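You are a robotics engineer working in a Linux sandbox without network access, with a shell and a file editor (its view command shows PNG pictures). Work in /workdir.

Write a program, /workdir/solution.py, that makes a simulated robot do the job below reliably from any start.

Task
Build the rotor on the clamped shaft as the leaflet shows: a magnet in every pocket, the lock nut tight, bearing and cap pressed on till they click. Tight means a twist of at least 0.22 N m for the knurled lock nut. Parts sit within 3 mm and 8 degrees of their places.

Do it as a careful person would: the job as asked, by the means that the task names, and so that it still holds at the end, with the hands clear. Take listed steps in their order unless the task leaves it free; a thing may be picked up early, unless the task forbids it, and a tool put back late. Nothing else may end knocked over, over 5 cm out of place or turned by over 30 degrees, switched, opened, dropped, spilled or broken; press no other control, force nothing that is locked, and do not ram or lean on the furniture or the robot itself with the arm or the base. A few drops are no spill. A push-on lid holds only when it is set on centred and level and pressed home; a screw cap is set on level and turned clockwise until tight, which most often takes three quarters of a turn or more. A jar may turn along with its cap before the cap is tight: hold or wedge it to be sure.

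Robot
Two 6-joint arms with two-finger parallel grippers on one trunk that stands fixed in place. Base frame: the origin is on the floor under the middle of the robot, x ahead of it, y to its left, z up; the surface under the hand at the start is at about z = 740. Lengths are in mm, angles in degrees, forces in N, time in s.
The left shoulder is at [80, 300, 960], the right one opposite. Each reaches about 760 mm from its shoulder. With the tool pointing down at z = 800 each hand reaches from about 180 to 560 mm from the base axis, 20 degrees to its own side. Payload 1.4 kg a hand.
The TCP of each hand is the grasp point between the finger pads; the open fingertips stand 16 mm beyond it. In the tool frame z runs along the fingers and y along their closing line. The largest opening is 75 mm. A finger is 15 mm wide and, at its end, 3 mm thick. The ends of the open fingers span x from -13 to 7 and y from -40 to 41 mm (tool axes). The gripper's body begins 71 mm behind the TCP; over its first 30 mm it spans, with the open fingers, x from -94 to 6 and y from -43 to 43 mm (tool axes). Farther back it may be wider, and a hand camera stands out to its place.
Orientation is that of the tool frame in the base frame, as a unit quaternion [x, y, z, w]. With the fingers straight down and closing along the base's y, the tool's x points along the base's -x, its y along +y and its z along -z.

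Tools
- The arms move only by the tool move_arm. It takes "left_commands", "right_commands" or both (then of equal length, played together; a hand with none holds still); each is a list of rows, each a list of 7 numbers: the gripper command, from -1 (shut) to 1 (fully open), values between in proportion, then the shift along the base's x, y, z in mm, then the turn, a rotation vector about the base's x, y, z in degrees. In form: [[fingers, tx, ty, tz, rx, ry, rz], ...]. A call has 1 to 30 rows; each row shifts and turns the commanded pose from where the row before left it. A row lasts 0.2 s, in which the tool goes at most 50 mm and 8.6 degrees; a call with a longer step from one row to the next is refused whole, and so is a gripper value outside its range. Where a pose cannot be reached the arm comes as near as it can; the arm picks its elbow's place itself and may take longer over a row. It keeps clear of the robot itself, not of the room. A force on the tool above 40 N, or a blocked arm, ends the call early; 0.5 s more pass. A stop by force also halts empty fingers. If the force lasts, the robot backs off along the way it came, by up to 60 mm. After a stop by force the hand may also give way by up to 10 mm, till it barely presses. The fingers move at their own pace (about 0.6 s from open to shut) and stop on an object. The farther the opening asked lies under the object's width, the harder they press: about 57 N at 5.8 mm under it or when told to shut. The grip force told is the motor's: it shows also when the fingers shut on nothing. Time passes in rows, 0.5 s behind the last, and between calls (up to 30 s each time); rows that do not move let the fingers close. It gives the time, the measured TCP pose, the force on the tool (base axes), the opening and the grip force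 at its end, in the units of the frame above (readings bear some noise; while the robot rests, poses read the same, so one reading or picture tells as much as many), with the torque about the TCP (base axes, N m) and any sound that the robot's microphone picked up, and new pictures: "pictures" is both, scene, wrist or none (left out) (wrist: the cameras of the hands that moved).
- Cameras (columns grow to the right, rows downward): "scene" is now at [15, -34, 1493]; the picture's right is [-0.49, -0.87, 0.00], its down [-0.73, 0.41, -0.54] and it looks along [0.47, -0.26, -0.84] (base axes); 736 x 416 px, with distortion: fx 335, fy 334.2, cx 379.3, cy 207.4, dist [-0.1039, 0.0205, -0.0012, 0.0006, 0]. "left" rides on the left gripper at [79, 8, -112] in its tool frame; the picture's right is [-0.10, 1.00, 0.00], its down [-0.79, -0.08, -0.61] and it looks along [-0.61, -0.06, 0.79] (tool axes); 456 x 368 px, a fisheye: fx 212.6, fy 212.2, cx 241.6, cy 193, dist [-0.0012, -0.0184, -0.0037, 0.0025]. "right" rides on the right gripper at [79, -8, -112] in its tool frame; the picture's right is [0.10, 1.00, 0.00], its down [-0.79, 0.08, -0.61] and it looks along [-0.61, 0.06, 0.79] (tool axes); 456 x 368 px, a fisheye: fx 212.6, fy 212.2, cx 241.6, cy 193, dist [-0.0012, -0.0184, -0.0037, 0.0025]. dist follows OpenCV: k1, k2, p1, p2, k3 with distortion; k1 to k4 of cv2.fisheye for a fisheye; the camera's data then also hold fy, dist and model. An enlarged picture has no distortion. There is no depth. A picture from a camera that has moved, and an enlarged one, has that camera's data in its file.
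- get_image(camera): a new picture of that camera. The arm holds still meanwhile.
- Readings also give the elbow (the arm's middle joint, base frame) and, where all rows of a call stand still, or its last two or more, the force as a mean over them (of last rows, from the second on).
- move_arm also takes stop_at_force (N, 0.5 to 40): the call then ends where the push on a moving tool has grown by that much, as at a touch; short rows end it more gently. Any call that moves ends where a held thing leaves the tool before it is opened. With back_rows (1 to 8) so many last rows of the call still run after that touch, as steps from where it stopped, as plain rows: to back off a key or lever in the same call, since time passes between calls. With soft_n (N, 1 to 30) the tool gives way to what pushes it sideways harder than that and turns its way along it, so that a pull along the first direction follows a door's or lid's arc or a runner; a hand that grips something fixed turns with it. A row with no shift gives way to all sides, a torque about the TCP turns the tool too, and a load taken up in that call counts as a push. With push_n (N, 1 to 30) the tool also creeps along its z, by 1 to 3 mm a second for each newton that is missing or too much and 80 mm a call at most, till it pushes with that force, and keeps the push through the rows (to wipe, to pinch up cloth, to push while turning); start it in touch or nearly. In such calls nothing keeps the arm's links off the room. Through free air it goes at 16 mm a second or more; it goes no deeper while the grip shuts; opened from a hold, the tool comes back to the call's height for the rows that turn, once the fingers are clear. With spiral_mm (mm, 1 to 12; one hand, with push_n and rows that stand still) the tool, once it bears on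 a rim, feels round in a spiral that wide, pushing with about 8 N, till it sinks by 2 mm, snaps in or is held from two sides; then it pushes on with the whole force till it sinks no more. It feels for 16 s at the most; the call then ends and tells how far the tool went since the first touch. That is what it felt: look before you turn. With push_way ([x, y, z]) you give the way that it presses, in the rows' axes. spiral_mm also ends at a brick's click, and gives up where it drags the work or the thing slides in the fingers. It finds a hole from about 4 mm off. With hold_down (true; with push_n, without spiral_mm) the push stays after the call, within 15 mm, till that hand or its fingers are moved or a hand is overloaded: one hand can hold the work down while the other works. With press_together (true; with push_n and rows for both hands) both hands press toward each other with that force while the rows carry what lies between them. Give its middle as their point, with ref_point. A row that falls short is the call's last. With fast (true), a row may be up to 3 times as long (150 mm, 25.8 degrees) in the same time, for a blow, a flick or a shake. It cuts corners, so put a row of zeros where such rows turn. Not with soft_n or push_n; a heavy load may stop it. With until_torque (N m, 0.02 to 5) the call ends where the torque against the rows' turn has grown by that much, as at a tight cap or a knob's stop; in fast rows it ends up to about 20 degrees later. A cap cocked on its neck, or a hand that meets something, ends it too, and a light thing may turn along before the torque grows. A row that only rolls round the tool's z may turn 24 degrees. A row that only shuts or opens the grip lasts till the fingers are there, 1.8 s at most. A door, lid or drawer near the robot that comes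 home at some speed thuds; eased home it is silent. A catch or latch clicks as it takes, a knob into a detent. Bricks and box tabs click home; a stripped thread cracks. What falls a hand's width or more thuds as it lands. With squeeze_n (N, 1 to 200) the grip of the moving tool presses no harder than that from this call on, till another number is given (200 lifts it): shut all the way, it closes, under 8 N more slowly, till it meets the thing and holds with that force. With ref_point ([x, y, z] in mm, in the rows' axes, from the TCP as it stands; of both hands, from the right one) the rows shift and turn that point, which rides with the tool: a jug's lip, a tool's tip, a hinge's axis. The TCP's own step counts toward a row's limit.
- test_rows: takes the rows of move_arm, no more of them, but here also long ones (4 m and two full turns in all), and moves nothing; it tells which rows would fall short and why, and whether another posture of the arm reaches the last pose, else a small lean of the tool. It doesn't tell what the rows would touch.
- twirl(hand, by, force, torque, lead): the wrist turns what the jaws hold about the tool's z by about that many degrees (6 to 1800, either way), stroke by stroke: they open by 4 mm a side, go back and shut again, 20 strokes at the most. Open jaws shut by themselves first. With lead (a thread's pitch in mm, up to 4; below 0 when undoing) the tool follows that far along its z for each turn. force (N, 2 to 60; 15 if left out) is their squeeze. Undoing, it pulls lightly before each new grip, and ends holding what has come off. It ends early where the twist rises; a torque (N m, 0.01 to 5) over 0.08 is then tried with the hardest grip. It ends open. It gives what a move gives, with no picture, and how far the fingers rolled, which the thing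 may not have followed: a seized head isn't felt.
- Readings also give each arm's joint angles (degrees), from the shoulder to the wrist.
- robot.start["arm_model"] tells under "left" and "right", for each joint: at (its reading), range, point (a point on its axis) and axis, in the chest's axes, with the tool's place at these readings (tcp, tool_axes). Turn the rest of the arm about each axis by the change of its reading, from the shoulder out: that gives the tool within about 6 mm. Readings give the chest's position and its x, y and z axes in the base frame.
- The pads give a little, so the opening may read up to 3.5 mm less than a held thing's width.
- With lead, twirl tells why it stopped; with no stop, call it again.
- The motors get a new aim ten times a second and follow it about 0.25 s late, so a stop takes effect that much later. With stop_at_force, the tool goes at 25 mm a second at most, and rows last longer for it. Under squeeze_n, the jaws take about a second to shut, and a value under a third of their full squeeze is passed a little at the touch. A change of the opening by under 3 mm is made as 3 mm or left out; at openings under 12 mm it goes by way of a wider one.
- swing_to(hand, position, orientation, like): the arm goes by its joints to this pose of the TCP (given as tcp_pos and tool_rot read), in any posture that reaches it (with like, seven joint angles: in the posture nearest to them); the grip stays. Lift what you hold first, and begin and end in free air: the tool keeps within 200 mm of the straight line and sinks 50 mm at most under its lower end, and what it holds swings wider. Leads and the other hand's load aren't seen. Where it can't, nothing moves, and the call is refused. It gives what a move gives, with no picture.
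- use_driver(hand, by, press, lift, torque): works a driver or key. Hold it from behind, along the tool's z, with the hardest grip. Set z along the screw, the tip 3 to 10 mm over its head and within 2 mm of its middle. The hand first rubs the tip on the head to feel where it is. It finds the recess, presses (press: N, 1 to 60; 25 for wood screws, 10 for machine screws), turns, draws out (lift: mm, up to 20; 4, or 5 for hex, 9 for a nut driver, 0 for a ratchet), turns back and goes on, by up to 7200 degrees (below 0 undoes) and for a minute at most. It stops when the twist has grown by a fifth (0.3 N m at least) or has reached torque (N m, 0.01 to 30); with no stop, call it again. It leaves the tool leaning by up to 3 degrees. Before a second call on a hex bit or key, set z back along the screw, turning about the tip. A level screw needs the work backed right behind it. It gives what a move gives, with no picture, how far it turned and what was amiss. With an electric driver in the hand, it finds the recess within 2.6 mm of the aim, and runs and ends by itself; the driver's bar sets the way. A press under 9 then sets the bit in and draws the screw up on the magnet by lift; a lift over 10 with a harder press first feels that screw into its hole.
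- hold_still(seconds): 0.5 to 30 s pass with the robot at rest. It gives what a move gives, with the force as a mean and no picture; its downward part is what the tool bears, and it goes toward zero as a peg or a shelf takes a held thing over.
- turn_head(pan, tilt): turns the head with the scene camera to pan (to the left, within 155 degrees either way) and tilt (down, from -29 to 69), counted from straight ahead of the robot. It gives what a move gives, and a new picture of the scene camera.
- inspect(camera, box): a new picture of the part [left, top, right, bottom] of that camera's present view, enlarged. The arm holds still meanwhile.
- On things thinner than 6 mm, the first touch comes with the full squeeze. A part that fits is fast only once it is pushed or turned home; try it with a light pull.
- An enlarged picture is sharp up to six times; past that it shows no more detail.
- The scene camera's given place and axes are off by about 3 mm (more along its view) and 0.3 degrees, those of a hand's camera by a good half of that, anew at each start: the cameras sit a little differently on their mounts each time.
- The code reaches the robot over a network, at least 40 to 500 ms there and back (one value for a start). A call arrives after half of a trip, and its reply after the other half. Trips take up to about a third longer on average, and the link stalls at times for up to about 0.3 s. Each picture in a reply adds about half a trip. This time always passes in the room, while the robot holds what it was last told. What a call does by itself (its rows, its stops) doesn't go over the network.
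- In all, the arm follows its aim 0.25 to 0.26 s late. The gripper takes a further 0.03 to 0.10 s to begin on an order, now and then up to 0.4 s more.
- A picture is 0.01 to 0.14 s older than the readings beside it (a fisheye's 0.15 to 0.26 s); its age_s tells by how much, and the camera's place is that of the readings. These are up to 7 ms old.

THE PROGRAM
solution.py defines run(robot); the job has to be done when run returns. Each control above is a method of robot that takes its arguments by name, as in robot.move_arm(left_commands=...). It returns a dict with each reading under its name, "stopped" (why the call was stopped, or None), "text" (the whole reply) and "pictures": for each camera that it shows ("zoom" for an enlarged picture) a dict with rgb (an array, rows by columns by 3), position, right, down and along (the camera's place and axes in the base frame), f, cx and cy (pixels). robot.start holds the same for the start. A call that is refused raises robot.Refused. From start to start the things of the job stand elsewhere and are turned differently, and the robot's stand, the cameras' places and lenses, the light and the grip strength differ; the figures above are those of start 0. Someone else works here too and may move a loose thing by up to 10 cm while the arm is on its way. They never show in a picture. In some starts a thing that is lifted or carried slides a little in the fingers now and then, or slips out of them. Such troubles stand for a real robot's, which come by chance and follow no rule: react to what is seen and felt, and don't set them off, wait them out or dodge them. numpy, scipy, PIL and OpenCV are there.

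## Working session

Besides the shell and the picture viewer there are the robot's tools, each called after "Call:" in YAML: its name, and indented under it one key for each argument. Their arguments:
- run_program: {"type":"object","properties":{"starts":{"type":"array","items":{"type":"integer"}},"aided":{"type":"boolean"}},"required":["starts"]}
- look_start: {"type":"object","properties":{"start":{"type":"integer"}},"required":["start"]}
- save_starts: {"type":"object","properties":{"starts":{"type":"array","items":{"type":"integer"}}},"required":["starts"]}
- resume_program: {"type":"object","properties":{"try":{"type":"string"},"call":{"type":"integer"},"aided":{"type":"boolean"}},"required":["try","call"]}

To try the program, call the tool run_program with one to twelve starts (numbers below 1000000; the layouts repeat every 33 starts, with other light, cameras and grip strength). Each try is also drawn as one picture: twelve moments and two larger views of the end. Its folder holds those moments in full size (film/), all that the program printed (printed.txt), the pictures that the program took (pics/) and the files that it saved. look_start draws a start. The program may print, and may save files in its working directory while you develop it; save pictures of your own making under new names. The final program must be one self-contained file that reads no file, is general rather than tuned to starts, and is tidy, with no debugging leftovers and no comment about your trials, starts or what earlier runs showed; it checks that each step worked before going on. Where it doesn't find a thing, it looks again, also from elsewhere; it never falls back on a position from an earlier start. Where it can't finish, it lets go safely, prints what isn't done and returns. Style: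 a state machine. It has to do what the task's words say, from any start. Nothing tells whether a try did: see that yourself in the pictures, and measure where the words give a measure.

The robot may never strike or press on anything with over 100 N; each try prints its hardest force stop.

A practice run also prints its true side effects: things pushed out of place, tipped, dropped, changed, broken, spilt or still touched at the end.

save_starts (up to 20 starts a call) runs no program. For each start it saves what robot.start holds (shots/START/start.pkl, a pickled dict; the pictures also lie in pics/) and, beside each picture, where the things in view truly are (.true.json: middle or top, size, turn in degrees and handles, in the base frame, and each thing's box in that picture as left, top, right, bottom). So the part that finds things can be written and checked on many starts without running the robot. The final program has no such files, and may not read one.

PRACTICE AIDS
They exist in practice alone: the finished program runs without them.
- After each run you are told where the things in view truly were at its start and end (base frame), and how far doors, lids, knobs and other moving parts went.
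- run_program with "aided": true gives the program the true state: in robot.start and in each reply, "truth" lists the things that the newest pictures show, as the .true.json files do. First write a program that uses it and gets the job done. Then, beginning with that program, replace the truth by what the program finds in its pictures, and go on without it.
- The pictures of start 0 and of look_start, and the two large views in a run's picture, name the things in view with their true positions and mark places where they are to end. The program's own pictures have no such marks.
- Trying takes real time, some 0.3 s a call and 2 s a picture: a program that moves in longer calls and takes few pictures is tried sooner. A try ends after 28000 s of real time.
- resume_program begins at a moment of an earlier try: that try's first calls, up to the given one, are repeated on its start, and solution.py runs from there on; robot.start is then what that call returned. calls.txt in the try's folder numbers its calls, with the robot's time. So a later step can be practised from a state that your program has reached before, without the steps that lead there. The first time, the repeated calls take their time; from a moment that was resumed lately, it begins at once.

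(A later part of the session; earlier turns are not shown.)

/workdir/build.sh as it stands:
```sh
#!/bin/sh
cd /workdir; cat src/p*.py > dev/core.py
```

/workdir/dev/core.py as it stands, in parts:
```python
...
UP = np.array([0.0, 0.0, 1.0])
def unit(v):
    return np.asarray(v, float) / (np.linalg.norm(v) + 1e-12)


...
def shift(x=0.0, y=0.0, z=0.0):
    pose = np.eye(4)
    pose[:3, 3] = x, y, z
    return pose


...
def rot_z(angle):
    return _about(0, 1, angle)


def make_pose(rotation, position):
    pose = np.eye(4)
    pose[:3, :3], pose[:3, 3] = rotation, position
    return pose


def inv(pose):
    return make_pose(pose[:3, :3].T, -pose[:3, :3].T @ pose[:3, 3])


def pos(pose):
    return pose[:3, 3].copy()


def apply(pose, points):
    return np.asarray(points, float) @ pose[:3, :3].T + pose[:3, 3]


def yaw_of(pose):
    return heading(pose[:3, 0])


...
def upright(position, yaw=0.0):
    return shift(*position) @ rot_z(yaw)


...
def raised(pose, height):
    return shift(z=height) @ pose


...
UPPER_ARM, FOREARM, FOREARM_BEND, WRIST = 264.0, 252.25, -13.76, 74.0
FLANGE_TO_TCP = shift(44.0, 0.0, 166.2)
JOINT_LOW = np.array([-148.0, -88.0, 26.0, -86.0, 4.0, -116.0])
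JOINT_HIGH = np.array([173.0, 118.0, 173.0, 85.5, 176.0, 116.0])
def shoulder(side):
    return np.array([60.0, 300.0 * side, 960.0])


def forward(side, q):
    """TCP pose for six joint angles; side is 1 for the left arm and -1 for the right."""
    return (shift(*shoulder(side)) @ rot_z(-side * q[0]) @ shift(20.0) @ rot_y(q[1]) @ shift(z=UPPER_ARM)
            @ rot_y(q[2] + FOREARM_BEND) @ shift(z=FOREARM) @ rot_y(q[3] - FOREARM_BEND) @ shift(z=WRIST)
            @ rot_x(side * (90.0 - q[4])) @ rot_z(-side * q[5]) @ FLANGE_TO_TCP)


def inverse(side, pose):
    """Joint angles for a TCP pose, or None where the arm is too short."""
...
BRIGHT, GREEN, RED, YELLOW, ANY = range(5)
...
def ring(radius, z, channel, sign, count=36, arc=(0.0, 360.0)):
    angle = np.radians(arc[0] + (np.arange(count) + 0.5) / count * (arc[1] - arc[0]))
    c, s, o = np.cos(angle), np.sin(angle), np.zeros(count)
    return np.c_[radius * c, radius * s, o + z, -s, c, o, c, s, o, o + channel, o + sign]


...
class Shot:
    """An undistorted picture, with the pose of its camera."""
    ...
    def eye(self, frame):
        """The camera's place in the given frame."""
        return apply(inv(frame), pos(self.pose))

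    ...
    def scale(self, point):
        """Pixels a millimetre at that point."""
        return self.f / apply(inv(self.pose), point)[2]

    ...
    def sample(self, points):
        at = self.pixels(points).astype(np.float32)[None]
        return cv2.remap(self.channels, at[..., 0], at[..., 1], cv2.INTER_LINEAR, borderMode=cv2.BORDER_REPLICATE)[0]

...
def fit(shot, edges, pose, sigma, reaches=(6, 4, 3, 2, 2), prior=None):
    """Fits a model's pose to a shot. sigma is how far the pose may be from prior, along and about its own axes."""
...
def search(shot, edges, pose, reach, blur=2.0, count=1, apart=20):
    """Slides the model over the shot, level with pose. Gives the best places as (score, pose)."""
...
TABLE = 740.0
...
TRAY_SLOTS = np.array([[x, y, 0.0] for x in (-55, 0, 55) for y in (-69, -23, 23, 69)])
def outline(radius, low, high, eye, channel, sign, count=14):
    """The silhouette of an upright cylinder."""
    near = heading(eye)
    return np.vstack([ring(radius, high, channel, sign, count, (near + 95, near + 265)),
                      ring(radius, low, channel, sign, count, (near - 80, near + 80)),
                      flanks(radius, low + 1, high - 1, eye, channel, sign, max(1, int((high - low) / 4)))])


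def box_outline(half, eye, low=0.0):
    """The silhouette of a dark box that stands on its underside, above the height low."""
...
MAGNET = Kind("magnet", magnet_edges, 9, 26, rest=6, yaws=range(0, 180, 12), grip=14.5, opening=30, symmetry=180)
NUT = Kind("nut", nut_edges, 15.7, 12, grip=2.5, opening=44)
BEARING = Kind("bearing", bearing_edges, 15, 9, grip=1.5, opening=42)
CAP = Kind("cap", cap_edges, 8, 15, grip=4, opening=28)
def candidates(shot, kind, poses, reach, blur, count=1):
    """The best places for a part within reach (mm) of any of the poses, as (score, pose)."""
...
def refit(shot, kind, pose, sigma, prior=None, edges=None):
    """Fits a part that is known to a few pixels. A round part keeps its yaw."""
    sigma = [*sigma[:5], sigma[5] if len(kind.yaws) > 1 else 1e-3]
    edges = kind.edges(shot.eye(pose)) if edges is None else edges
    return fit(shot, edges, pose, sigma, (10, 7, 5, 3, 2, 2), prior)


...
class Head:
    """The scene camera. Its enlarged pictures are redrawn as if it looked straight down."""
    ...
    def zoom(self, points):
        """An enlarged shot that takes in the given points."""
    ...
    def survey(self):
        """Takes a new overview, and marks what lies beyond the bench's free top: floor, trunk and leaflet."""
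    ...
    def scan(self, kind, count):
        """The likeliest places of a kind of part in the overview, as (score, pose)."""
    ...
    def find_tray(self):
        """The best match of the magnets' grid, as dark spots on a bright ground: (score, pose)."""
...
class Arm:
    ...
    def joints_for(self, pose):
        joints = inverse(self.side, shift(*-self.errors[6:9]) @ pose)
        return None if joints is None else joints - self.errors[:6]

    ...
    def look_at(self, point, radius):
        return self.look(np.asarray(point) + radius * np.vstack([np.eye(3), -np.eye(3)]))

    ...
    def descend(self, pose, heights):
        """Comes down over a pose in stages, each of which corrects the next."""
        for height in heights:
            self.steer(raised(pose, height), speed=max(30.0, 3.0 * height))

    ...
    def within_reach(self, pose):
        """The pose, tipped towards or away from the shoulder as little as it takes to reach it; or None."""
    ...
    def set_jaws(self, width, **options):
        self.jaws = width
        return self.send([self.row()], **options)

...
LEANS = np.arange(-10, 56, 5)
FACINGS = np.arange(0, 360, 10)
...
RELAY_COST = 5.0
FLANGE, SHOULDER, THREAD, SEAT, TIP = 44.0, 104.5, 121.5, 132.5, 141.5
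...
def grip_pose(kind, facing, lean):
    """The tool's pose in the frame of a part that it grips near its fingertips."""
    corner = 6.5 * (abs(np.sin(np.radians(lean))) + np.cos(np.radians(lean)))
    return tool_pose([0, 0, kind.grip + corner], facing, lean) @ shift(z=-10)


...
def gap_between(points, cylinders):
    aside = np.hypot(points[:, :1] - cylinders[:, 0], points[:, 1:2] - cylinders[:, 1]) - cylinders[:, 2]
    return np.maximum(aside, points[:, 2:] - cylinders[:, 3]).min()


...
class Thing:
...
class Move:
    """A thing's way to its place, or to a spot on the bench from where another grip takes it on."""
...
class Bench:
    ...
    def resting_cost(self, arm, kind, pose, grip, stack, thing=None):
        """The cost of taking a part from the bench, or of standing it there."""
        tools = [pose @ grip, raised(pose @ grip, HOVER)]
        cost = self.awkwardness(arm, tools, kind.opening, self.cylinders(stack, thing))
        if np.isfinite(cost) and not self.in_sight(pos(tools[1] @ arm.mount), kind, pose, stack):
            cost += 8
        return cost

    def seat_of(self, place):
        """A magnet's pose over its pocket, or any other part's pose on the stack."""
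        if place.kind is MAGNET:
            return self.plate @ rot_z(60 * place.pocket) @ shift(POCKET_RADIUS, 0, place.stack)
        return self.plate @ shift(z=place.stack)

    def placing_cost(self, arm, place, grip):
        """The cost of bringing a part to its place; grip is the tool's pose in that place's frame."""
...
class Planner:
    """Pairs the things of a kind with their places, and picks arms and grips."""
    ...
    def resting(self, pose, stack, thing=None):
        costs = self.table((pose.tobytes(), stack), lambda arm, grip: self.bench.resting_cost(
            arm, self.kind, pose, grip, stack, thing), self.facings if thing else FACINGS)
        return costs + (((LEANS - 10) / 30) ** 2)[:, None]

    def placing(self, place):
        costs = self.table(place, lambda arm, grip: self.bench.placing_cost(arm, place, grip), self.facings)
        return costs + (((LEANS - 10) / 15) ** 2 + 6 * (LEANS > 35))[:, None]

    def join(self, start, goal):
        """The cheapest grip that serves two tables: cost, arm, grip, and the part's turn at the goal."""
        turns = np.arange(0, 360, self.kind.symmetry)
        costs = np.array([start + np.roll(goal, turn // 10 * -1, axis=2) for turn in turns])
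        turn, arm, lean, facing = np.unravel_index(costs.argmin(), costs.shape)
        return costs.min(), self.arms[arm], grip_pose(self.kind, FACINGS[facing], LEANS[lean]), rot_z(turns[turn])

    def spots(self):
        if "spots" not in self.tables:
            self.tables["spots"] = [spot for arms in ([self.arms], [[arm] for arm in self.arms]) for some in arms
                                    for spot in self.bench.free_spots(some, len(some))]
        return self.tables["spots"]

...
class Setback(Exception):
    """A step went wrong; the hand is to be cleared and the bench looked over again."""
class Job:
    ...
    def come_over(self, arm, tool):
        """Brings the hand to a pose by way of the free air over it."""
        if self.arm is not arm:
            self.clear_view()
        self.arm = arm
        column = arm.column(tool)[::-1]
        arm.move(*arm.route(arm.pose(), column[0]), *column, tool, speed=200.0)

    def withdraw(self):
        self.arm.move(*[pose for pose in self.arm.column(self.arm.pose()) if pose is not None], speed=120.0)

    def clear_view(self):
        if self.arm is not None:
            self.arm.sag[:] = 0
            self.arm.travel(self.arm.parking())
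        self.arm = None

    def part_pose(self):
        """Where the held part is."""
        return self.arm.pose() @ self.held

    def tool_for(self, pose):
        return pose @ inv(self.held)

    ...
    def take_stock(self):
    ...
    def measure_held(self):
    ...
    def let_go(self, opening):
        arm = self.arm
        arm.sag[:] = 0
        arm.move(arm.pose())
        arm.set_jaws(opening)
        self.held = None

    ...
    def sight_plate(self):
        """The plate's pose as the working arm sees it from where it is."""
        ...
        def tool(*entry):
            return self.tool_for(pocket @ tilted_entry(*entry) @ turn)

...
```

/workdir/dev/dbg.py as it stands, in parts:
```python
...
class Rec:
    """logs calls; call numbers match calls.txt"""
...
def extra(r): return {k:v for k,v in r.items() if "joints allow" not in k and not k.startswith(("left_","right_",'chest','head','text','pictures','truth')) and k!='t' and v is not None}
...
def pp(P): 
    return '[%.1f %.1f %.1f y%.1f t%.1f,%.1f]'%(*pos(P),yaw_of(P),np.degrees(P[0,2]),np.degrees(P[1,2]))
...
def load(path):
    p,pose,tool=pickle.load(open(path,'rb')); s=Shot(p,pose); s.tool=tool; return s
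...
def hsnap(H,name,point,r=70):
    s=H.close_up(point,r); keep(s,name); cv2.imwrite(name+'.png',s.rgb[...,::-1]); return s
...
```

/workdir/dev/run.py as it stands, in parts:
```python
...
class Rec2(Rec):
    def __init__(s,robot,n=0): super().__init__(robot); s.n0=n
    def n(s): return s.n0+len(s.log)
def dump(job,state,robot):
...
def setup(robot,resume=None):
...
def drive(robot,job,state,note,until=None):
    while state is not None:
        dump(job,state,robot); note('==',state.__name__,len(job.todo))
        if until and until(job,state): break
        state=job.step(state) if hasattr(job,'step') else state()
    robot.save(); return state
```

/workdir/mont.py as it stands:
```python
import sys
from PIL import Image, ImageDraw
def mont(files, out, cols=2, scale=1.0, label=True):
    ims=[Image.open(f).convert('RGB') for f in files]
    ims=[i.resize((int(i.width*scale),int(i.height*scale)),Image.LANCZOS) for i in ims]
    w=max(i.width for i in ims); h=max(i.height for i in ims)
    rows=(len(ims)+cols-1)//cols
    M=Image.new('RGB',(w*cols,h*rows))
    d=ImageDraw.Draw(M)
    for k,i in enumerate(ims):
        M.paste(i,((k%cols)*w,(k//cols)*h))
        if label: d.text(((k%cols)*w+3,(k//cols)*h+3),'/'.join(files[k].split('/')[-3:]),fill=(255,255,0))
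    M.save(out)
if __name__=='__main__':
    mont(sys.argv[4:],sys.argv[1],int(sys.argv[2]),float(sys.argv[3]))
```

View /tmp/m.png

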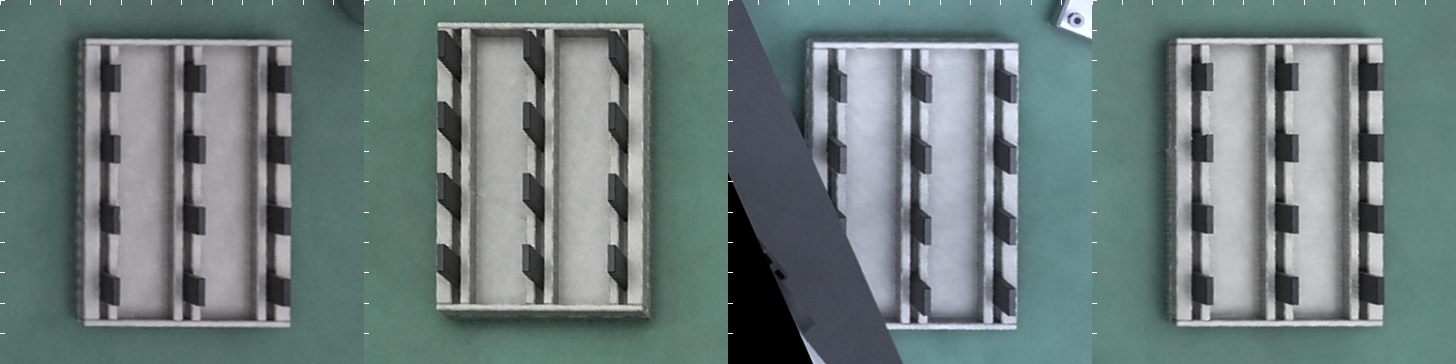

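```bash
cd /workdir; cat > dev/ed.py <<'E'
class F:
    def __init__(s,p): s.p='/workdir/src/'+[f for f in __import__('os').listdir('/workdir/src') if f.startswith(p)][0]; s.t=open(s.p).read()
    def r(s,a,b):
        assert s.t.count(a)==1,(s.t.count(a),a); s.t=s.t.replace(a,b); return s.w()
    def b(s,a,z,new):
        assert s.t.count(a)==1,(s.t.count(a),a); i=s.t.index(a); j=s.t.index(z,i+len(a)) if z else len(s.t); s.t=s.t[:i]+new+s.t[j:]; return s.w()
    def w(s): open(s.p,'w').write(s.t); return s
E
cd dev; python3 - <<'E'
from ed import F
F('p1').r("from functools import lru_cache\n","import math\nfrom functools import lru_cache\n").b("def inverse(side, pose)",None,'''def inverse(side, pose):
    """Joint angles for a TCP pose; the arm is stretched out where it is too short."""
    x, y, z = (pose[:3, 3] - pose[:3, :3] @ FLANGE_TO_TCP[:3, 3] - shoulder(side)).tolist()
    pan = math.atan2(y, x)
    ahead = math.cos(pan) * pose[0, 2] + math.sin(pan) * pose[1, 2]
    aside = (math.cos(pan) * pose[1, :3] - math.sin(pan) * pose[0, :3]).tolist()
    pitch = math.atan2(ahead, pose[2, 2]) % math.tau
    swing, roll = math.asin(min(max(aside[2], -1.0), 1.0)), math.atan2(aside[0], aside[1])
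    out, up = math.hypot(x, y) - 20.0 - WRIST * math.sin(pitch), z - WRIST * math.cos(pitch)
    bend = math.acos(min(max((out ** 2 + up ** 2 - UPPER_ARM ** 2 - FOREARM ** 2) / (2 * UPPER_ARM * FOREARM), -1), 1))
    lift = math.atan2(out, up) - math.atan2(FOREARM * math.sin(bend), UPPER_ARM + FOREARM * math.cos(bend))
    elbow = bend - math.radians(FOREARM_BEND)
    return np.degrees([-side * pan, lift, elbow, pitch - lift - elbow, math.pi / 2 + side * swing, -side * roll])


''')
F('p5').b("    def joints_for","    def add_sighting",'''    def joints_for(self, pose):
        return inverse(self.side, make_pose(pose[:3, :3], pose[:3, 3] - self.errors[6:9])) - self.errors[:6]

    def margin(self, pose):
        """How many degrees the joints keep from their limits, and the elbow from being straight."""
        joints = self.joints_for(pose)
        return float(np.minimum(joints - JOINT_LOW, JOINT_HIGH - joints).min())

''').r('''class Arm:''','''class Setback(Exception):
    """A step went wrong; the hand is to be cleared and the bench looked over again."""


class Arm:''').r('''                self.command = self.reading
                break
        return reply
''','''                self.command = self.reading
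                if not options:
                    raise Setback("the %s arm was stopped: %s" % (self.name, reply["stopped"]))
                break
        return reply
''').r('''        return self.drive([forward(self.side, self.joints_for(pose) + self.sag) for pose in poses], **options)
''','''        aims = [np.clip(self.joints_for(pose) + self.sag, JOINT_LOW - [0, 0, 6, 0, 0, 0], JOINT_HIGH) for pose in poses]
        return self.drive([forward(self.side, aim) for aim in aims], **options)
''')
F('p6').r('''def gap_between(points, cylinders):
''','''def gap_between(points, cylinders):
    """The least gap between points and upright cylinders; it is told up to 30 mm."""
    cylinders = cylinders[cylinders[:, 3] > points[:, 2].min() - 30]
    points = points[points[:, 2] < cylinders[:, 3].max(initial=0) + 30]
''').r("cylinders[:, 3]).min()\n","cylinders[:, 3]).min(initial=30.0)\n")
F('p3').r('''def box_outline(half, eye, low=0.0):
    """The silhouette of a dark box that''','''def box_outline(half, eye, low=0.0, channel=BRIGHT, spacing=2.0):
    """The silhouette of a box that''').r('''unit(out), BRIGHT, 1, int(half[k]) + 1,
                                  0.5 / half[k]))''','''unit(out), channel, 1,
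                                  int(2 * half[k] / spacing) + 1, 0.5 / half[k]))''').r('''class Kind:''','''def tray_edges(eye):
    return box_outline([67, 93.5, 7], eye, channel=GREEN, spacing=12.0)


class Kind:''').r('''DISC = Kind(''','''TRAY = Kind("tray", tray_edges, 67, 14, yaws=range(0, 180, 4))
DISC = Kind(''')
F('p4').b("    def find_tray(self)","    def find_plate",'''    def find_tray(self):
        _, pose = self.scan(TRAY, 1)[0]
        return fit(self.view, tray_edges(self.view.eye(pose)), pose, [5, 5, 0.1, 0.1, 0.1, 5]).pose

    def find_magnets(self, tray):
        """The magnets that stand in the tray's channels."""
        magnets = []
        for half in (TRAY_SLOTS[TRAY_SLOTS[:, 1] < 0], TRAY_SLOTS[TRAY_SLOTS[:, 1] > 0]):
            shot = self.zoom(apply(tray, np.vstack([half + [x, y, 20] for x in (-25, 25) for y in (-30, 30)])))
            for slot in half:
                guess = tray @ shift(*slot) @ shift(z=MAGNET.rest)
                score, pose = candidates(shot, MAGNET, [guess], 12, 1.5)[0]
                match = refit(shot, MAGNET, pose, [3, 3, 0.3, 0.3, 0.3, 1])
                note("slot", score, match.share, darkness(shot, match.pose), inv(guess) @ match.pose)
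                if match.share > 0.5 and darkness(shot, match.pose) > 0.45:
                    magnets.append(match.pose)
        return magnets

''')
F('p3').r('''def find_part(''','''def darkness(shot, magnet):
    """How much darker a magnet's place shows than what lies around it."""
    inner = shot.sample(apply(magnet, [[0, y, z] for y in (-6, 0, 6) for z in (14, 18, 22)]))[:, BRIGHT]
    return np.median(shot.sample(apply(magnet, ring(20, 14, ANY, 0)[:, :3]))[:, BRIGHT]) - np.percentile(inner, 80)


def find_part(''')
f=F('p7').b("class Setback","class Job","")
f.b("        _, tray = self.head.find_tray()","    # ---- states: choosing",'''        tray = self.head.find_tray()
        things += [Thing(MAGNET, pose) for pose in self.head.find_magnets(tray)]
        self.bench.fixtures = [[*apply(tray, slot)[:2], 38, TABLE + 14] for slot in TRAY_SLOTS]
        self.bench.things = things

    def step(self, state):
        try:
            return state()
        except Setback as setback:
            note("SETBACK", setback)
            self.setbacks += 1
            return self.recover if self.setbacks < 3 else None

    def recover(self):
        """Clears the hand and looks the bench over again."""
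        if self.arm is not None:
            self.withdraw()
            self.arm.set_jaws(75)
            self.held = None
        self.clear_view()
        self.head.survey()
        self.take_stock()
        return self.choose

''')
f.b("        self.measure_held()\n        if self.move.relay","    def measure_held",'''        return self.carry

    def carry(self):
        """Checks the grip that was really got, and settles where the part goes with it."""
        move, kind, bench = self.move, self.kind, self.bench
        self.measure_held()
        move.tries += 1
        if not move.relay and move.tries <= 4:
            options = [(bench.placing_cost(self.arm, place, rot_z(turn) @ inv(self.held))
                        + 4 * (place is not move.place), place, turn)
                       for place in self.due() for turn in range(0, 360, kind.symmetry)]
            cost, place, turn = min(options, key=lambda option: option[0])
            note("carry", cost, place.pocket, turn)
            if np.isfinite(cost):
                move.place, move.turn = place, rot_z(turn)
                return {MAGNET: self.insert_magnet, NUT: self.start_nut, BEARING: self.press_on,
                        CAP: self.press_on}.get(kind, self.slide_on)
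        return self.put_down

''')
f.r('''        tool = self.tool_for(self.move.goal)
''','''        tool = self.tool_for(self.planner(kind).stop_for(arm, inv(self.held), self.move.place))
''').r("        turn = inv(self.bench.seat_of(self.move.place)) @ self.move.goal\n","        turn = self.move.turn\n")
f.r('''        place, goal = self.move.place, self.move.goal
        turn = inv(self.bench.seat_of(place)) @ goal
''','''        place, turn = self.move.place, self.move.turn
        goal = self.bench.seat_of(place) @ turn
''').r(", move.relay, move.goal)",", move.relay)")
f.r("Planner(self.bench, self.arms, kind).moves","self.planner(kind).moves").r("Planner(self.bench, self.arms, self.todo[0].kind)","self.planner(self.todo[0].kind)")
f.r("    def due(self)",'''    def planner(self, kind):
        return Planner(self.bench, self.arms, kind)

    def due(self)''')
f=F('p6').r('''    def __init__(self, cost, arm, grip, thing, place, goal, relay):
        self.cost, self.arm, self.grip = cost, arm, grip
        self.thing, self.place, self.goal, self.relay = thing, place, goal, relay
''','''    def __init__(self, cost, arm, grip, thing, place, relay):
        self.cost, self.arm, self.grip, self.thing, self.place, self.relay = cost, arm, grip, thing, place, relay
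        self.turn, self.tries = None, 0
''')
f.b("    def join(self","    def spots",'''    def join(self, start, goal):
        """The cheapest grip that serves two tables: cost, arm and grip."""
        costs = start + np.min([np.roll(goal, turn // 10, axis=2) for turn in range(0, 360, self.kind.symmetry)], 0)
        arm, lean, facing = np.unravel_index(costs.argmin(), costs.shape)
        return costs.min(), self.arms[arm], grip_pose(self.kind, FACINGS[facing], LEANS[lean])

''')
f.b("    def stops(self","    def moves(",'''    def stops(self, place):
        """Poses on the bench from which a part can be taken on to its place: (cost from there, pose, grip table)."""
        if ("stops", place) not in self.tables:
            stops = self.tables["stops", place] = []
            for spot in self.spots():
                for yaw in range(0, self.kind.symmetry, 10):
                    there, later = (np.roll(self.resting(spot, stack), -yaw // 10, axis=2)
                                    for stack in (self.bench.stack, place.stack))
                    later = np.where(np.isin(FACINGS, self.facings), later, np.inf)
                    stops.append((min(self.join(later, self.placing(place))[0], 99.0), spot @ rot_z(yaw), there))
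        return self.tables["stops", place]

    def stop_for(self, arm, grip, place):
        """The best pose on the bench for a part that is held with this grip."""
        options = [(onward + self.bench.resting_cost(arm, self.kind, pose @ rot_z(turn), grip, self.bench.stack),
                    pose @ rot_z(turn))
                   for onward, pose, _ in self.stops(place) for turn in range(0, 360, self.kind.symmetry)]
        cost, pose = min(options, key=lambda option: option[0], default=(np.inf, None))
        if not np.isfinite(cost):
            raise Setback("there is no room to put the %s down" % self.kind.name)
        return pose

    def move_for(self, thing, place):
        moves = [Move(*self.join(self.resting(thing.pose, place.stack, thing), self.placing(place)),
                      thing, place, False)]
        toll = RELAY_COST * (1 + 2 * thing.relays)
        if moves[0].cost > toll + 2:
            for onward, _, there in self.stops(place):
                cost, arm, grip = self.join(self.resting(thing.pose, self.bench.stack, thing), there)
                moves.append(Move(cost + toll + (onward if onward < 99 else np.inf), arm, grip, thing, place, True))
        return min(moves, key=lambda move: move.cost)

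''')
E
cd ..; python3 - <<'E'
p='dev/run.py'; s=open(p).read()
s=s.replace('''    def __init__(s,robot,n=0): super().__init__(robot); s.n0=n
''','''    def __init__(s,robot,n=0): super().__init__(robot); s.n0=n; s.f=open('log.txt','w')
    def __getattr__(s,n):
        f=Rec.__getattr__(s,n)
        def g(**kw):
            r=f(**kw); side='left' if 'left_commands' in kw or kw.get('hand')=='left' else 'right'
            if n!='inspect':
                o={k:v for k,v in kw.items() if 'commands' not in k and k not in('position','like','orientation')}; R=np.array(kw.get(side+'_commands',[[0]*7]))
                s.f.write('%d t%.0f %s %s n%d g%.2f %s %s p%s F%s T%s w%.1f %s\\n'%(s.n(),r['t'],n[:5],side[0],len(R),R[-1,0],R[:,1:].sum(0).round(1).tolist(),o or '',r[side+'_tcp_pos'],r[side+'_contact_force'],r[side+'_wrist_torque'],r[side+'_grip_width'],extra(r) or '')); s.f.flush()
            return r
        return g
''')
open(p,'w').write(s)
E
./build.sh; python3 - <<'E'
import sys; sys.path.insert(0,'/workdir/dev')
from run import *
rng=np.random.default_rng(0)
for side in (1,-1):
    Q=rng.uniform([-60,0,30,-60,40,-110],[60,60,120,80,140,110],(200,6)); print(max(abs(inverse(side,forward(side,q))-q).max() for q in Q if np.hypot(*(pos(forward(side,q)@inv(FLANGE_TO_TCP))-shoulder(side))[:2])>100))
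for n in (0,1,2,3,4,5,6,7,8,9,10,14):
    d,plate,things,tray=pickle.load(open('/workdir/dev/lay/%d.pkl'%n,'rb')); s=Shot(*pickle.load(open(d,'rb')))
    H=Head(None); H.overview=lambda:s; H.survey(); H.zoom=lambda p:s; t=time.time(); T=H.find_tray(); print(n,pp(inv(tray)@T),len(H.find_magnets(T)),'%.1f'%(time.time()-t),end=' | ')
E
cat > solution.py <<'E'
import sys; sys.path.insert(0,'/workdir/dev')
from run import *
def run(robot):
    robot,job,state,note=setup(robot,'024_start14/129')
    try:
        drive(robot,job,job.choose,note,lambda j,s:s.__name__=='start_nut')
    except Exception: print(traceback.format_exc()[-700:])
E
```

```text
360.0000000000001
5.186961971048731e-13
0 [3.0 2.3 -6.0 y0.4 t-0.0,-0.0] 12 14.4 | 1 [2.9 -2.5 -6.0 y-0.4 t0.0,-0.0] 12 12.3 | 2 [-3.2 -8.2 -6.0 y0.9 t0.0,-0.0] 12 11.6 | 3 [-3.7 -4.2 -6.0 y2.0 t-0.0,0.0] 12 11.9 | 4 [-3.5 -12.0 -6.0 y0.2 t0.0,0.0] 12 12.4 | 5 [4.6 2.3 -6.0 y-0.9 t-0.0,0.0] 12 11.0 | 6 [5.5 -2.2 -6.0 y0.1 t-0.0,-0.0] 12 11.1 | 7 [1.5 2.3 -6.0 y0.6 t-0.0,-0.0] 12 11.3 | 8 [-4.3 -9.6 -6.0 y-1.0 t-0.0,-0.0] 12 13.3 | 9 [0.5 2.2 -6.0 y0.7 t-0.0,-0.0] 12 9.8 | 10 [282.2 -319.1 -6.0 y22.4 t0.0,-0.0] 1 13.0 | 14 [5.0 1.9 -6.0 y-0.1 t0.0,0.0] 12 10.8 | 
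```

Call:
resume_program:
  try: "024_start14"
  call: 129

```text
start 14: the program ran to its end; ended at 309 s after 30 calls; force stops 0; side effects: none; picture: runs/025_start14/film.png
truly, at the start (base frame, mm): balance disc middle [474.0, -272.0, 759.0], turned -103.0 degrees; rotor core middle [535.0, -18.0, 753.0], turned 0.0 degrees; magnet block middle [333.0, 241.0, 759.0], turned -70.0 degrees; magnet block middle [349.0, 198.0, 759.0], turned -70.0 degrees; magnet block middle [365.0, 155.0, 759.0], turned -70.0 degrees; magnet block middle [380.0, 112.0, 759.0], turned -70.0 degrees; magnet block middle [385.0, 260.0, 759.0], turned -70.0 degrees; magnet block middle [401.0, 217.0, 759.0], turned -70.0 degrees; balance disc middle [452.0, -364.0, 759.0], turned -103.0 degrees; rotor core middle [313.0, -73.0, 753.0], turned -149.0 degrees; magnet block middle [416.0, 174.0, 759.0], turned -70.0 degrees; magnet block middle [432.0, 130.0, 759.0], turned -70.0 degrees; magnet block middle [437.0, 279.0, 759.0], turned -70.0 degrees; magnet block middle [452.0, 236.0, 759.0], turned -70.0 degrees; magnet block middle [468.0, 193.0, 759.0], turned -70.0 degrees; magnet block middle [484.0, 149.0, 759.0], turned -70.0 degrees
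truly, at the end (base frame, mm): balance disc middle [455.0, -30.0, 787.0], turned 167.0 degrees; rotor core middle [455.0, -30.0, 802.0], turned -90.0 degrees; magnet block middle [333.0, 241.0, 759.0], turned -70.0 degrees; magnet block middle [349.0, 198.0, 759.0], turned -70.0 degrees; magnet block middle [365.0, 155.0, 759.0], turned -70.0 degrees; magnet block middle [380.0, 112.0, 759.0], turned -70.0 degrees; magnet block middle [385.0, 260.0, 759.0], turned -70.0 degrees; magnet block middle [401.0, 217.0, 759.0], turned -70.0 degrees; balance disc middle [430.0, -374.0, 757.0], turned -67.0 degrees; rotor core middle [455.0, -30.0, 828.0], turned -90.0 degrees; magnet block middle [416.0, 174.0, 759.0], turned -70.0 degrees; magnet block middle [432.0, 130.0, 759.0], turned -70.0 degrees; magnet block middle [437.0, 279.0, 759.0], turned -70.0 degrees; magnet block middle [452.0, 236.0, 759.0], turned -70.0 degrees; magnet block middle [468.0, 193.0, 759.0], turned -70.0 degrees; magnet block middle [484.0, 149.0, 759.0], turned -70.0 degrees
Traceback (most recent call last):
  File "solution.py", line 6, in run
    drive(robot,job,job.choose,note,lambda j,s:s.__name__=='start_nut')
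    ~~~~~^^^^^^^^^^^^^^^^^^^^^^^^^^^^^^^^^^^^^^^^^^^^^^^^^^^^^^^^^^^^^^
  File "/workdir/dev/run.py", line 67, in drive
    state=job.step(state) if hasattr(job,'step') else state()
          ~~~~~~~~^^^^^^^
  File "/workdir/dev/core.py", line 1135, in step
    return state()
  File "/workdir/dev/core.py", line 1172, in choose
    self.move = move = min(moves, key=lambda move: move.cost)
                       ~~~^^^^^^^^^^^^^^^^^^^^^^^^^^^^^^^^^^^
ValueError: min() iterable argument is empty
```

```bash
cd /workdir; cat runs/025_start14/notes.txt | cut -c1-110; grep -i stopp runs/025_start14/log.txt | cut -c1-400
```

```text
129 == choose 4
129 plan disc 0.00 right [-1.7 0.0 14.4 y180.0 t9.9,0.0] [451.0 -360.8 756.8 y0.0 t0.4,-0.5] None False
129 == pick 4
131 see disc 0.89 [445.4 -363.0 757.0 y0.0 t-0.0,0.1]
134 see disc 0.87 [444.5 -362.9 756.9 y0.0 t-0.1,0.3]
137 grip 57.00 [0.7 -1.0 0.2 y0.0 t0.1,-0.1]
139 SETBACK the right arm was stopped: stopped in row 6 (right hand): the held thing left the tool; the comman
139 == recover 4
152 stock disc 0.58 0.28 [425.3 -368.7 757.0 y0.0 t-0.1,0.1]
153 stock disc 0.22 0.20 [378.6 113.4 757.0 y-0.0 t0.0,0.0]
154 stock disc 0.21 0.13 [331.4 243.5 757.0 y0.0 t0.0,-0.0]
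155 stock bearing 0.71 0.96 [392.0 -121.8 740.1 y0.0 t-0.3,0.1]
156 stock cap 0.87 0.96 [592.8 -196.0 739.9 y0.0 t-0.1,0.1]
157 stock nut 0.64 0.78 [465.1 -125.7 740.0 y0.0 t-0.0,0.0]
158 slot 0.63 0.82 1.10 [-0.1 -2.4 -0.0 y-0.1 t-0.0,0.1]
158 slot 0.74 0.97 1.12 [-0.1 -2.4 -0.0 y0.2 t-0.0,-0.0]
158 slot 0.63 0.88 1.03 [-0.2 -2.3 -0.0 y-0.2 t-0.0,0.1]
158 slot 0.74 0.97 1.16 [-0.2 -2.3 -0.0 y0.2 t-0.0,-0.0]
158 slot 0.61 0.82 0.84 [-4.4 -2.3 -0.0 y-0.1 t-0.0,0.0]
158 slot 0.70 0.97 0.74 [-0.1 -2.2 -0.0 y0.2 t-0.0,-0.0]
159 slot 0.73 0.79 1.14 [-0.1 -2.5 -0.0 y0.0 t-0.0,0.0]
159 slot 0.69 0.88 1.07 [-0.1 -2.5 -0.0 y-0.1 t-0.0,-0.0]
159 slot 0.74 0.79 1.14 [-0.2 -2.4 -0.0 y0.0 t-0.0,0.0]
159 slot 0.73 0.91 0.98 [-0.2 -2.5 -0.0 y0.0 t-0.0,0.0]
159 slot 0.72 0.79 0.73 [-0.2 -2.3 -0.0 y0.0 t0.0,-0.0]
159 slot 0.71 0.88 0.74 [-0.2 -2.4 -0.0 y0.0 t-0.0,-0.0]
159 == choose 4
139 t272 move_ r n11 g-1.00 [-7.0, 0.9, 134.4, 0.4, 1.3, -0.2]  p[440.2, -365.2, 860.2] F[-1.8, -0.1, -1.1] T[-0.05, -0.07, 0.01] w0.0 {'stopped': 'stopped in row 6 (right hand): the held thing left the tool; the commanded pose is now the measured one', 'stopped in row 6 (right hand)': 'the held thing left the tool; the commanded pose is now the measured one'}
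```

```bash
cd /workdir; sed -n 5,9p runs/025_start14/log.txt | cut -c1-170; python3 - <<'E'
import pickle,glob
for f in sorted(glob.glob('/workdir/runs/0*/log.pkl')):
    L=pickle.load(open(f,'rb')); o=[]
    for n,kw,r in L:
        if n=='move_arm':
            s='left' if 'left_commands' in kw else 'right'
            if kw[s+'_commands'][-1][0]==-1:
                w=r[s+'_grip_width']
                if not o or o[-1]!=w: o.append(w)
            if r['stopped']: o.append(r['stopped'][:60])
    print(f[14:25],o[:30])
E
ls runs/025_start14/pics | tail -22 | head -4; python3 mont.py /tmp/m.png 2 0.7 runs/025_start14/pics/*152*.png runs/025_start14/sh/0134_see.jpg 2>&1 | tail -1
```

```text
136 t267 move_ r n3 g0.81 [-0.2, -0.5, -6.2, -0.1, -0.0, -0.0]  p[450.4, -365.5, 774.6] F[-0.8, 0.2, 0.0] T[0.0, 0.01, 0.0] w68.2 
137 t268 move_ r n1 g-1.00 [0.0, 0.0, 0.0, 0.0, 0.0, 0.0]  p[450.9, -365.2, 774.3] F[-1.0, -0.3, 0.8] T[-0.01, -0.01, 0.0] w57.0 
138 t270 move_ r n4 g-1.00 [-0.4, -0.6, 29.8, -0.1, -0.1, -0.0]  p[444.6, -365.6, 794.0] F[0.5, 0.1, -1.4] T[0.01, -0.01, -0.01] w57.0 
139 t272 move_ r n11 g-1.00 [-7.0, 0.9, 134.4, 0.4, 1.3, -0.2]  p[440.2, -365.2, 860.2] F[-1.8, -0.1, -1.1] T[-0.05, -0.07, 0.01] w0.0 {'stopped': 'stopped in row 6 (righ
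140 t273 move_ r n4 g-1.00 [-1.7, -2.1, 74.3, 0.1, 0.3, -0.2]  p[438.0, -366.4, 930.5] F[0.3, 0.6, -0.1] T[0.03, -0.07, -0.04] w0.0 
004_start14 []
180_zoom.json
180_zoom.png
181_zoom.json
181_zoom.png
FileNotFoundError: [Errno 2] No such file or directory: 'runs/025_start14/pics/*152*.png'Traceback (most recent call last):
  File "<stdin>", line 4, in <module>
ValueError: too many values to unpack (expected 3)
```

```bash
cd /workdir; cat > solution.py <<'E'
import sys; sys.path.insert(0,'/workdir/dev')
from run import *
def run(robot):
    robot,job,state,note=setup(robot,'024_start14/129')
    a=job.arms[1]; th=[t for t in job.bench.things if t.kind is DISC][0]
    try:
      for g,ff in ((-7,0),(-7,.35),(-4.5,.35),(-3,.35),(-3,0)):
        DISC.grip=g; grip=grip_pose(DISC,180,10); a.sag[:]=0
        job.come_over(a,raised(th.pose@grip,40))
        th.pose=find_part(a.look_at(pos(th.pose),46),DISC,th.pose,18).pose; T=th.pose@grip
        a.descend(T,(26,14,6,0)); job.held=inv(a.pose())@th.pose; a.set_jaws(0); w=a.width; P0=a.pose()
        dq=a.joints_for(raised(T,20))-a.joints_for(T); a.sag+=2*ff*np.tanh(dq/.3)
        o=[]
        for h in (8,30,170):
            a.move(raised(T,h),speed=40 if h<50 else 120); s=a.look_at(pos(job.part_pose()),42); G=s.tool@job.held
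            m=find_part(s,DISC,G,8); m=refit(s,DISC,m.pose,[3,3,3,5,5,1]); note('h',g,h,m.share,shot=s,kind=DISC,match=m)
            o.append('%s %s w%.1f'%((pos(a.pose())-pos(P0)).round(1),pp(inv(G)@m.pose),a.width))
        print(g,ff,w,*o,sep=' | ')
        job.held=inv(s.tool)@m.pose; T=job.tool_for(th.pose); a.descend(T,(40,24,12,5,-3)); job.let_go(68); job.withdraw()
    except Exception: print(traceback.format_exc()[-200:])
E
```

```text
(no output)
```

Call:
resume_program:
  try: "024_start14"
  call: 129

```text
start 14: the program ran to its end; ended at 253 s after 0 calls; force stops 0; side effects: none; picture: runs/026_start14/film.png
truly, at the start (base frame, mm): balance disc middle [474.0, -272.0, 759.0], turned -103.0 degrees; rotor core middle [535.0, -18.0, 753.0], turned 0.0 degrees; magnet block middle [333.0, 241.0, 759.0], turned -70.0 degrees; magnet block middle [349.0, 198.0, 759.0], turned -70.0 degrees; magnet block middle [365.0, 155.0, 759.0], turned -70.0 degrees; magnet block middle [380.0, 112.0, 759.0], turned -70.0 degrees; magnet block middle [385.0, 260.0, 759.0], turned -70.0 degrees; magnet block middle [401.0, 217.0, 759.0], turned -70.0 degrees; balance disc middle [452.0, -364.0, 759.0], turned -103.0 degrees; rotor core middle [313.0, -73.0, 753.0], turned -149.0 degrees; magnet block middle [416.0, 174.0, 759.0], turned -70.0 degrees; magnet block middle [432.0, 130.0, 759.0], turned -70.0 degrees; magnet block middle [437.0, 279.0, 759.0], turned -70.0 degrees; magnet block middle [452.0, 236.0, 759.0], turned -70.0 degrees; magnet block middle [468.0, 193.0, 759.0], turned -70.0 degrees; magnet block middle [484.0, 149.0, 759.0], turned -70.0 degrees
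truly, at the end (base frame, mm): balance disc middle [455.0, -30.0, 787.0], turned 167.0 degrees; rotor core middle [455.0, -30.0, 802.0], turned -90.0 degrees; magnet block middle [333.0, 241.0, 759.0], turned -70.0 degrees; magnet block middle [349.0, 198.0, 759.0], turned -70.0 degrees; magnet block middle [365.0, 155.0, 759.0], turned -70.0 degrees; magnet block middle [380.0, 112.0, 759.0], turned -70.0 degrees; magnet block middle [385.0, 260.0, 759.0], turned -70.0 degrees; magnet block middle [401.0, 217.0, 759.0], turned -70.0 degrees; balance disc middle [452.0, -364.0, 759.0], turned -103.0 degrees; rotor core middle [455.0, -30.0, 828.0], turned -90.0 degrees; magnet block middle [416.0, 174.0, 759.0], turned -70.0 degrees; magnet block middle [432.0, 130.0, 759.0], turned -70.0 degrees; magnet block middle [437.0, 279.0, 759.0], turned -70.0 degrees; magnet block middle [452.0, 236.0, 759.0], turned -70.0 degrees; magnet block middle [468.0, 193.0, 759.0], turned -70.0 degrees; magnet block middle [484.0, 149.0, 759.0], turned -70.0 degrees
rn inverse(self.side, make_pose(pose[:3, :3], pose[:3, 3] - self.errors[6:9])) - self.errors[:6]
                                        ~~~~^^^^^^^^
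TypeError: 'NoneType' object is not subscriptable
```

```bash
cd /workdir; sed -i 's/grip_pose(DISC,180,10)/grip_pose(DISC,0,10)/' solution.py
```

```text
(no output)
```

Call:
resume_program:
  try: "024_start14"
  call: 129

```text
start 14: the program ran to its end; ended at 389 s after 105 calls; force stops 0; side effects: none; picture: runs/027_start14/film.png
truly, at the start (base frame, mm): balance disc middle [474.0, -272.0, 759.0], turned -103.0 degrees; rotor core middle [535.0, -18.0, 753.0], turned 0.0 degrees; magnet block middle [333.0, 241.0, 759.0], turned -70.0 degrees; magnet block middle [349.0, 198.0, 759.0], turned -70.0 degrees; magnet block middle [365.0, 155.0, 759.0], turned -70.0 degrees; magnet block middle [380.0, 112.0, 759.0], turned -70.0 degrees; magnet block middle [385.0, 260.0, 759.0], turned -70.0 degrees; magnet block middle [401.0, 217.0, 759.0], turned -70.0 degrees; balance disc middle [452.0, -364.0, 759.0], turned -103.0 degrees; rotor core middle [313.0, -73.0, 753.0], turned -149.0 degrees; magnet block middle [416.0, 174.0, 759.0], turned -70.0 degrees; magnet block middle [432.0, 130.0, 759.0], turned -70.0 degrees; magnet block middle [437.0, 279.0, 759.0], turned -70.0 degrees; magnet block middle [452.0, 236.0, 759.0], turned -70.0 degrees; magnet block middle [468.0, 193.0, 759.0], turned -70.0 degrees; magnet block middle [484.0, 149.0, 759.0], turned -70.0 degrees
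truly, at the end (base frame, mm): balance disc middle [455.0, -30.0, 787.0], turned 167.0 degrees; rotor core middle [455.0, -30.0, 802.0], turned -90.0 degrees; magnet block middle [333.0, 241.0, 759.0], turned -70.0 degrees; magnet block middle [349.0, 198.0, 759.0], turned -70.0 degrees; magnet block middle [365.0, 155.0, 759.0], turned -70.0 degrees; magnet block middle [380.0, 112.0, 759.0], turned -70.0 degrees; magnet block middle [385.0, 260.0, 759.0], turned -70.0 degrees; magnet block middle [401.0, 217.0, 759.0], turned -70.0 degrees; balance disc middle [453.0, -363.0, 759.0], turned -104.0 degrees; rotor core middle [455.0, -30.0, 828.0], turned -90.0 degrees; magnet block middle [416.0, 174.0, 759.0], turned -70.0 degrees; magnet block middle [432.0, 130.0, 759.0], turned -70.0 degrees; magnet block middle [437.0, 279.0, 759.0], turned -70.0 degrees; magnet block middle [452.0, 236.0, 759.0], turned -70.0 degrees; magnet block middle [468.0, 193.0, 759.0], turned -70.0 degrees; magnet block middle [484.0, 149.0, 759.0], turned -70.0 degrees
-7 | 0 | 57.0 | [-1.2 -0.1  0.8] [-1.2 0.6 -0.2 y-0.0 t-0.2,0.5] w57.0 | [-5.8 -0.3 19.4] [-0.8 0.6 -0.7 y-0.0 t-0.3,0.7] w57.0 | [ -1.8  -1.  159.9] [-0.9 0.7 -0.5 y-0.0 t-0.0,0.8] w57.0
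-7 | 0.35 | 57.0 | [-2.1  0.8  5.3] [-0.8 -0.3 0.0 y-0.0 t-0.2,0.2] w57.0 | [-0.4  0.2 27.5] [-0.9 -0.3 0.2 y-0.0 t0.1,0.3] w57.0 | [  0.8   0.  167.4] [-0.9 -0.3 0.2 y-0.0 t0.1,0.3] w57.0
-4.5 | 0.35 | 57.0 | [-0.5  0.8  5. ] [-1.5 -0.2 0.8 y-0.0 t-0.3,0.4] w57.0 | [ 0.2  0.1 27.8] [-1.4 -0.2 0.7 y-0.0 t0.1,0.5] w57.0 | [  1.    0.3 169.5] [-1.4 -0.1 0.9 y-0.0 t0.0,0.5] w57.0
-3 | 0.35 | 57.0 | [-1.9 -0.3  4.5] [-1.2 -0.0 0.3 y-0.0 t-0.3,0.8] w57.0 | [-0.4 -0.4 27.8] [-1.2 -0.0 0.3 y-0.0 t0.1,0.9] w57.0 | [ -2.1  -0.1 167.9] [-1.2 -0.0 0.4 y-0.0 t0.1,0.9] w57.0
-3 | 0 | 57.0 | [-1.1  0.3  0.9] [-1.1 -0.2 0.6 y-0.0 t-0.2,0.7] w57.0 | [-6.1  1.5 21.8] [-1.0 -0.2 0.5 y-0.0 t-0.2,0.9] w57.0 | [ -1.   -0.  159.6] [-1.0 -0.2 0.6 y-0.0 t-0.0,0.8] w57.0
```

```bash
cd /workdir
cd dev; python3 - <<'E'
from ed import F
F('p5').r('''    def route(self''','''    def lift(self, height, speed=40.0):
        """Goes straight up, allowing for the friction of the joints that turn back."""
        pose = self.pose()
        goal = self.within_reach(raised(pose, height))
        goal = raised(pose, height) if goal is None else goal
        self.sag = self.sag + 0.7 * np.tanh((self.joints_for(goal) - self.joints_for(pose)) / (0.015 * height))
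        self.move(goal, speed=speed)

    def route(self''')
F('p7').r('''        arm.move(raised(thing.pose @ grip, 30), speed=40.0)
''','''        arm.lift(30)
''')
E
cd ..; ./build.sh; cat > solution.py <<'E'
import sys; sys.path.insert(0,'/workdir/dev')
from run import *
def run(robot):
    robot,job,state,note=setup(robot,'024_start14/129')
    try:
        robot.hold_still(seconds=20)
        drive(robot,job,job.choose,note,lambda j,s:s.__name__=='start_nut')
    except Exception: print(traceback.format_exc()[-300:])
E
```

```text
(no output)
```

Call:
resume_program:
  try: "024_start14"
  call: 129

```text
start 14: the program ran to its end; ended at 345 s after 41 calls; force stops 0; side effects: none; picture: runs/028_start14/film.png
truly, at the start (base frame, mm): balance disc middle [474.0, -272.0, 759.0], turned -103.0 degrees; rotor core middle [535.0, -18.0, 753.0], turned 0.0 degrees; magnet block middle [333.0, 241.0, 759.0], turned -70.0 degrees; magnet block middle [349.0, 198.0, 759.0], turned -70.0 degrees; magnet block middle [365.0, 155.0, 759.0], turned -70.0 degrees; magnet block middle [380.0, 112.0, 759.0], turned -70.0 degrees; magnet block middle [385.0, 260.0, 759.0], turned -70.0 degrees; magnet block middle [401.0, 217.0, 759.0], turned -70.0 degrees; balance disc middle [452.0, -364.0, 759.0], turned -103.0 degrees; rotor core middle [313.0, -73.0, 753.0], turned -149.0 degrees; magnet block middle [416.0, 174.0, 759.0], turned -70.0 degrees; magnet block middle [432.0, 130.0, 759.0], turned -70.0 degrees; magnet block middle [437.0, 279.0, 759.0], turned -70.0 degrees; magnet block middle [452.0, 236.0, 759.0], turned -70.0 degrees; magnet block middle [468.0, 193.0, 759.0], turned -70.0 degrees; magnet block middle [484.0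, 149.0, 759.0], turned -70.0 degrees
truly, at the end (base frame, mm): balance disc middle [455.0, -30.0, 787.0], turned 167.0 degrees; rotor core middle [455.0, -30.0, 802.0], turned -90.0 degrees; magnet block middle [333.0, 241.0, 759.0], turned -70.0 degrees; magnet block middle [349.0, 198.0, 759.0], turned -70.0 degrees; magnet block middle [365.0, 155.0, 759.0], turned -70.0 degrees; magnet block middle [380.0, 112.0, 759.0], turned -70.0 degrees; magnet block middle [385.0, 260.0, 759.0], turned -70.0 degrees; magnet block middle [401.0, 217.0, 759.0], turned -70.0 degrees; balance disc middle [455.0, -30.0, 843.0], turned -103.0 degrees; rotor core middle [455.0, -30.0, 828.0], turned -90.0 degrees; magnet block middle [416.0, 174.0, 759.0], turned -70.0 degrees; magnet block middle [432.0, 130.0, 759.0], turned -70.0 degrees; magnet block middle [437.0, 279.0, 759.0], turned -70.0 degrees; magnet block middle [452.0, 236.0, 759.0], turned -70.0 degrees; magnet block middle [468.0, 193.0, 759.0], turned -70.0 degrees; magnet block middle [484.0, 149.0, 759.0], turned -70.0 degrees
~~^^^^^^^
  File "/workdir/dev/core.py", line 1143, in step
    return state()
  File "/workdir/dev/core.py", line 1180, in choose
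    self.move = move = min(moves, key=lambda move: move.cost)
                       ~~~^^^^^^^^^^^^^^^^^^^^^^^^^^^^^^^^^^^
ValueError: min() iterable argument is empty
```

```bash
cd /workdir; cat runs/028_start14/notes.txt | cut -c1-110 | grep -v slot
```

```text
130 == choose 4
130 plan disc 0.00 right [-1.7 0.0 14.4 y180.0 t9.9,0.0] [451.0 -360.8 756.8 y0.0 t0.4,-0.5] None False
130 == pick 4
132 see disc 0.89 [445.4 -362.8 757.0 y0.0 t-0.0,0.1]
135 see disc 0.85 [444.5 -362.2 757.0 y0.0 t-0.1,0.3]
138 grip 57.00 [-0.6 -0.5 -0.1 y-0.2 t-0.1,0.3]
140 == carry 4
141 held 0.91 [-0.1 0.9 0.4 y-0.0 t0.0,0.7]
141 carry 0.00 None 180
141 == slide_on 4
144 plate 0.93 [-0.6 -1.4 0.1 y0.1 t0.0,0.0]
148 over [0.6 0.3 115.7 y-0.1 t-0.3,-0.3]
149 entered [0.2 1.0 105.6 y-0.1 t-0.4,-0.3]
149 SETBACK stuck
149 == recover 4
162 stock disc 0.41 0.30 [507.1 -32.4 757.0 y0.0 t-0.1,0.0]
163 stock disc 0.22 0.17 [378.4 113.5 757.0 y-0.0 t0.0,0.0]
164 stock disc 0.21 0.15 [331.4 243.4 757.0 y-0.0 t0.0,0.0]
165 stock disc 0.20 0.15 [383.4 262.9 757.0 y0.0 t-0.0,0.0]
166 stock bearing 0.71 0.98 [392.0 -121.8 740.1 y0.0 t-0.3,0.1]
167 stock cap 0.87 0.93 [592.8 -196.0 739.9 y0.0 t-0.1,0.1]
168 stock nut 0.63 0.70 [465.1 -125.7 740.0 y0.0 t-0.0,0.1]
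170 == choose 4
```

```bash
cd /workdir; cat > solution.py <<'E'
import sys; sys.path.insert(0,'/workdir/dev')
from run import *
def run(robot):
    robot,job,state,note=setup(robot,'028_start14/170')
    job.todo.pop(0); job.bench.stack=106.
    try:
        drive(robot,job,job.choose,note,lambda j,s:s.__name__=='start_nut')
        a=job.arm; turn=job.move.turn
        tool=job.tool_for(job.plate@turn); job.come_over(a,raised(tool,TIP+14)); a.descend(tool,(TIP+12,))
        job.measure_held(); base=job.sight_plate()
        G=job.plate@shift(z=101); s=a.look_at(pos(G),40); E=outline(28.5,.4,4.6,s.eye(G),YELLOW,-1,20)
        m=refit(s,DISC,search(s,E,G,6*s.scale(pos(G)))[0][1],[3,3,1.5,.3,.3,1],G,E); note('disc',m.share,inv(G)@m.pose,shot=s,edges=E,match=m)
        base=upright(pos(m.pose)-101*UP,yaw_of(job.plate)); tool=job.tool_for(base@turn)
        a.descend(tool,(TIP+5,138,135)); note('over',inv(base)@job.part_pose())
        for h in (125,115,105):
            a.move(raised(tool,h),speed=15); note('h',h,inv(base)@job.part_pose(),a.force,extra(a.reply))
        hsnap(job.head,'head0',pos(base)+120*UP,50); job.base=base
        dump(job,job.start_nut,robot); print(robot.n())
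    except Exception: print(traceback.format_exc()[-300:])
E
```

```text
(no output)
```

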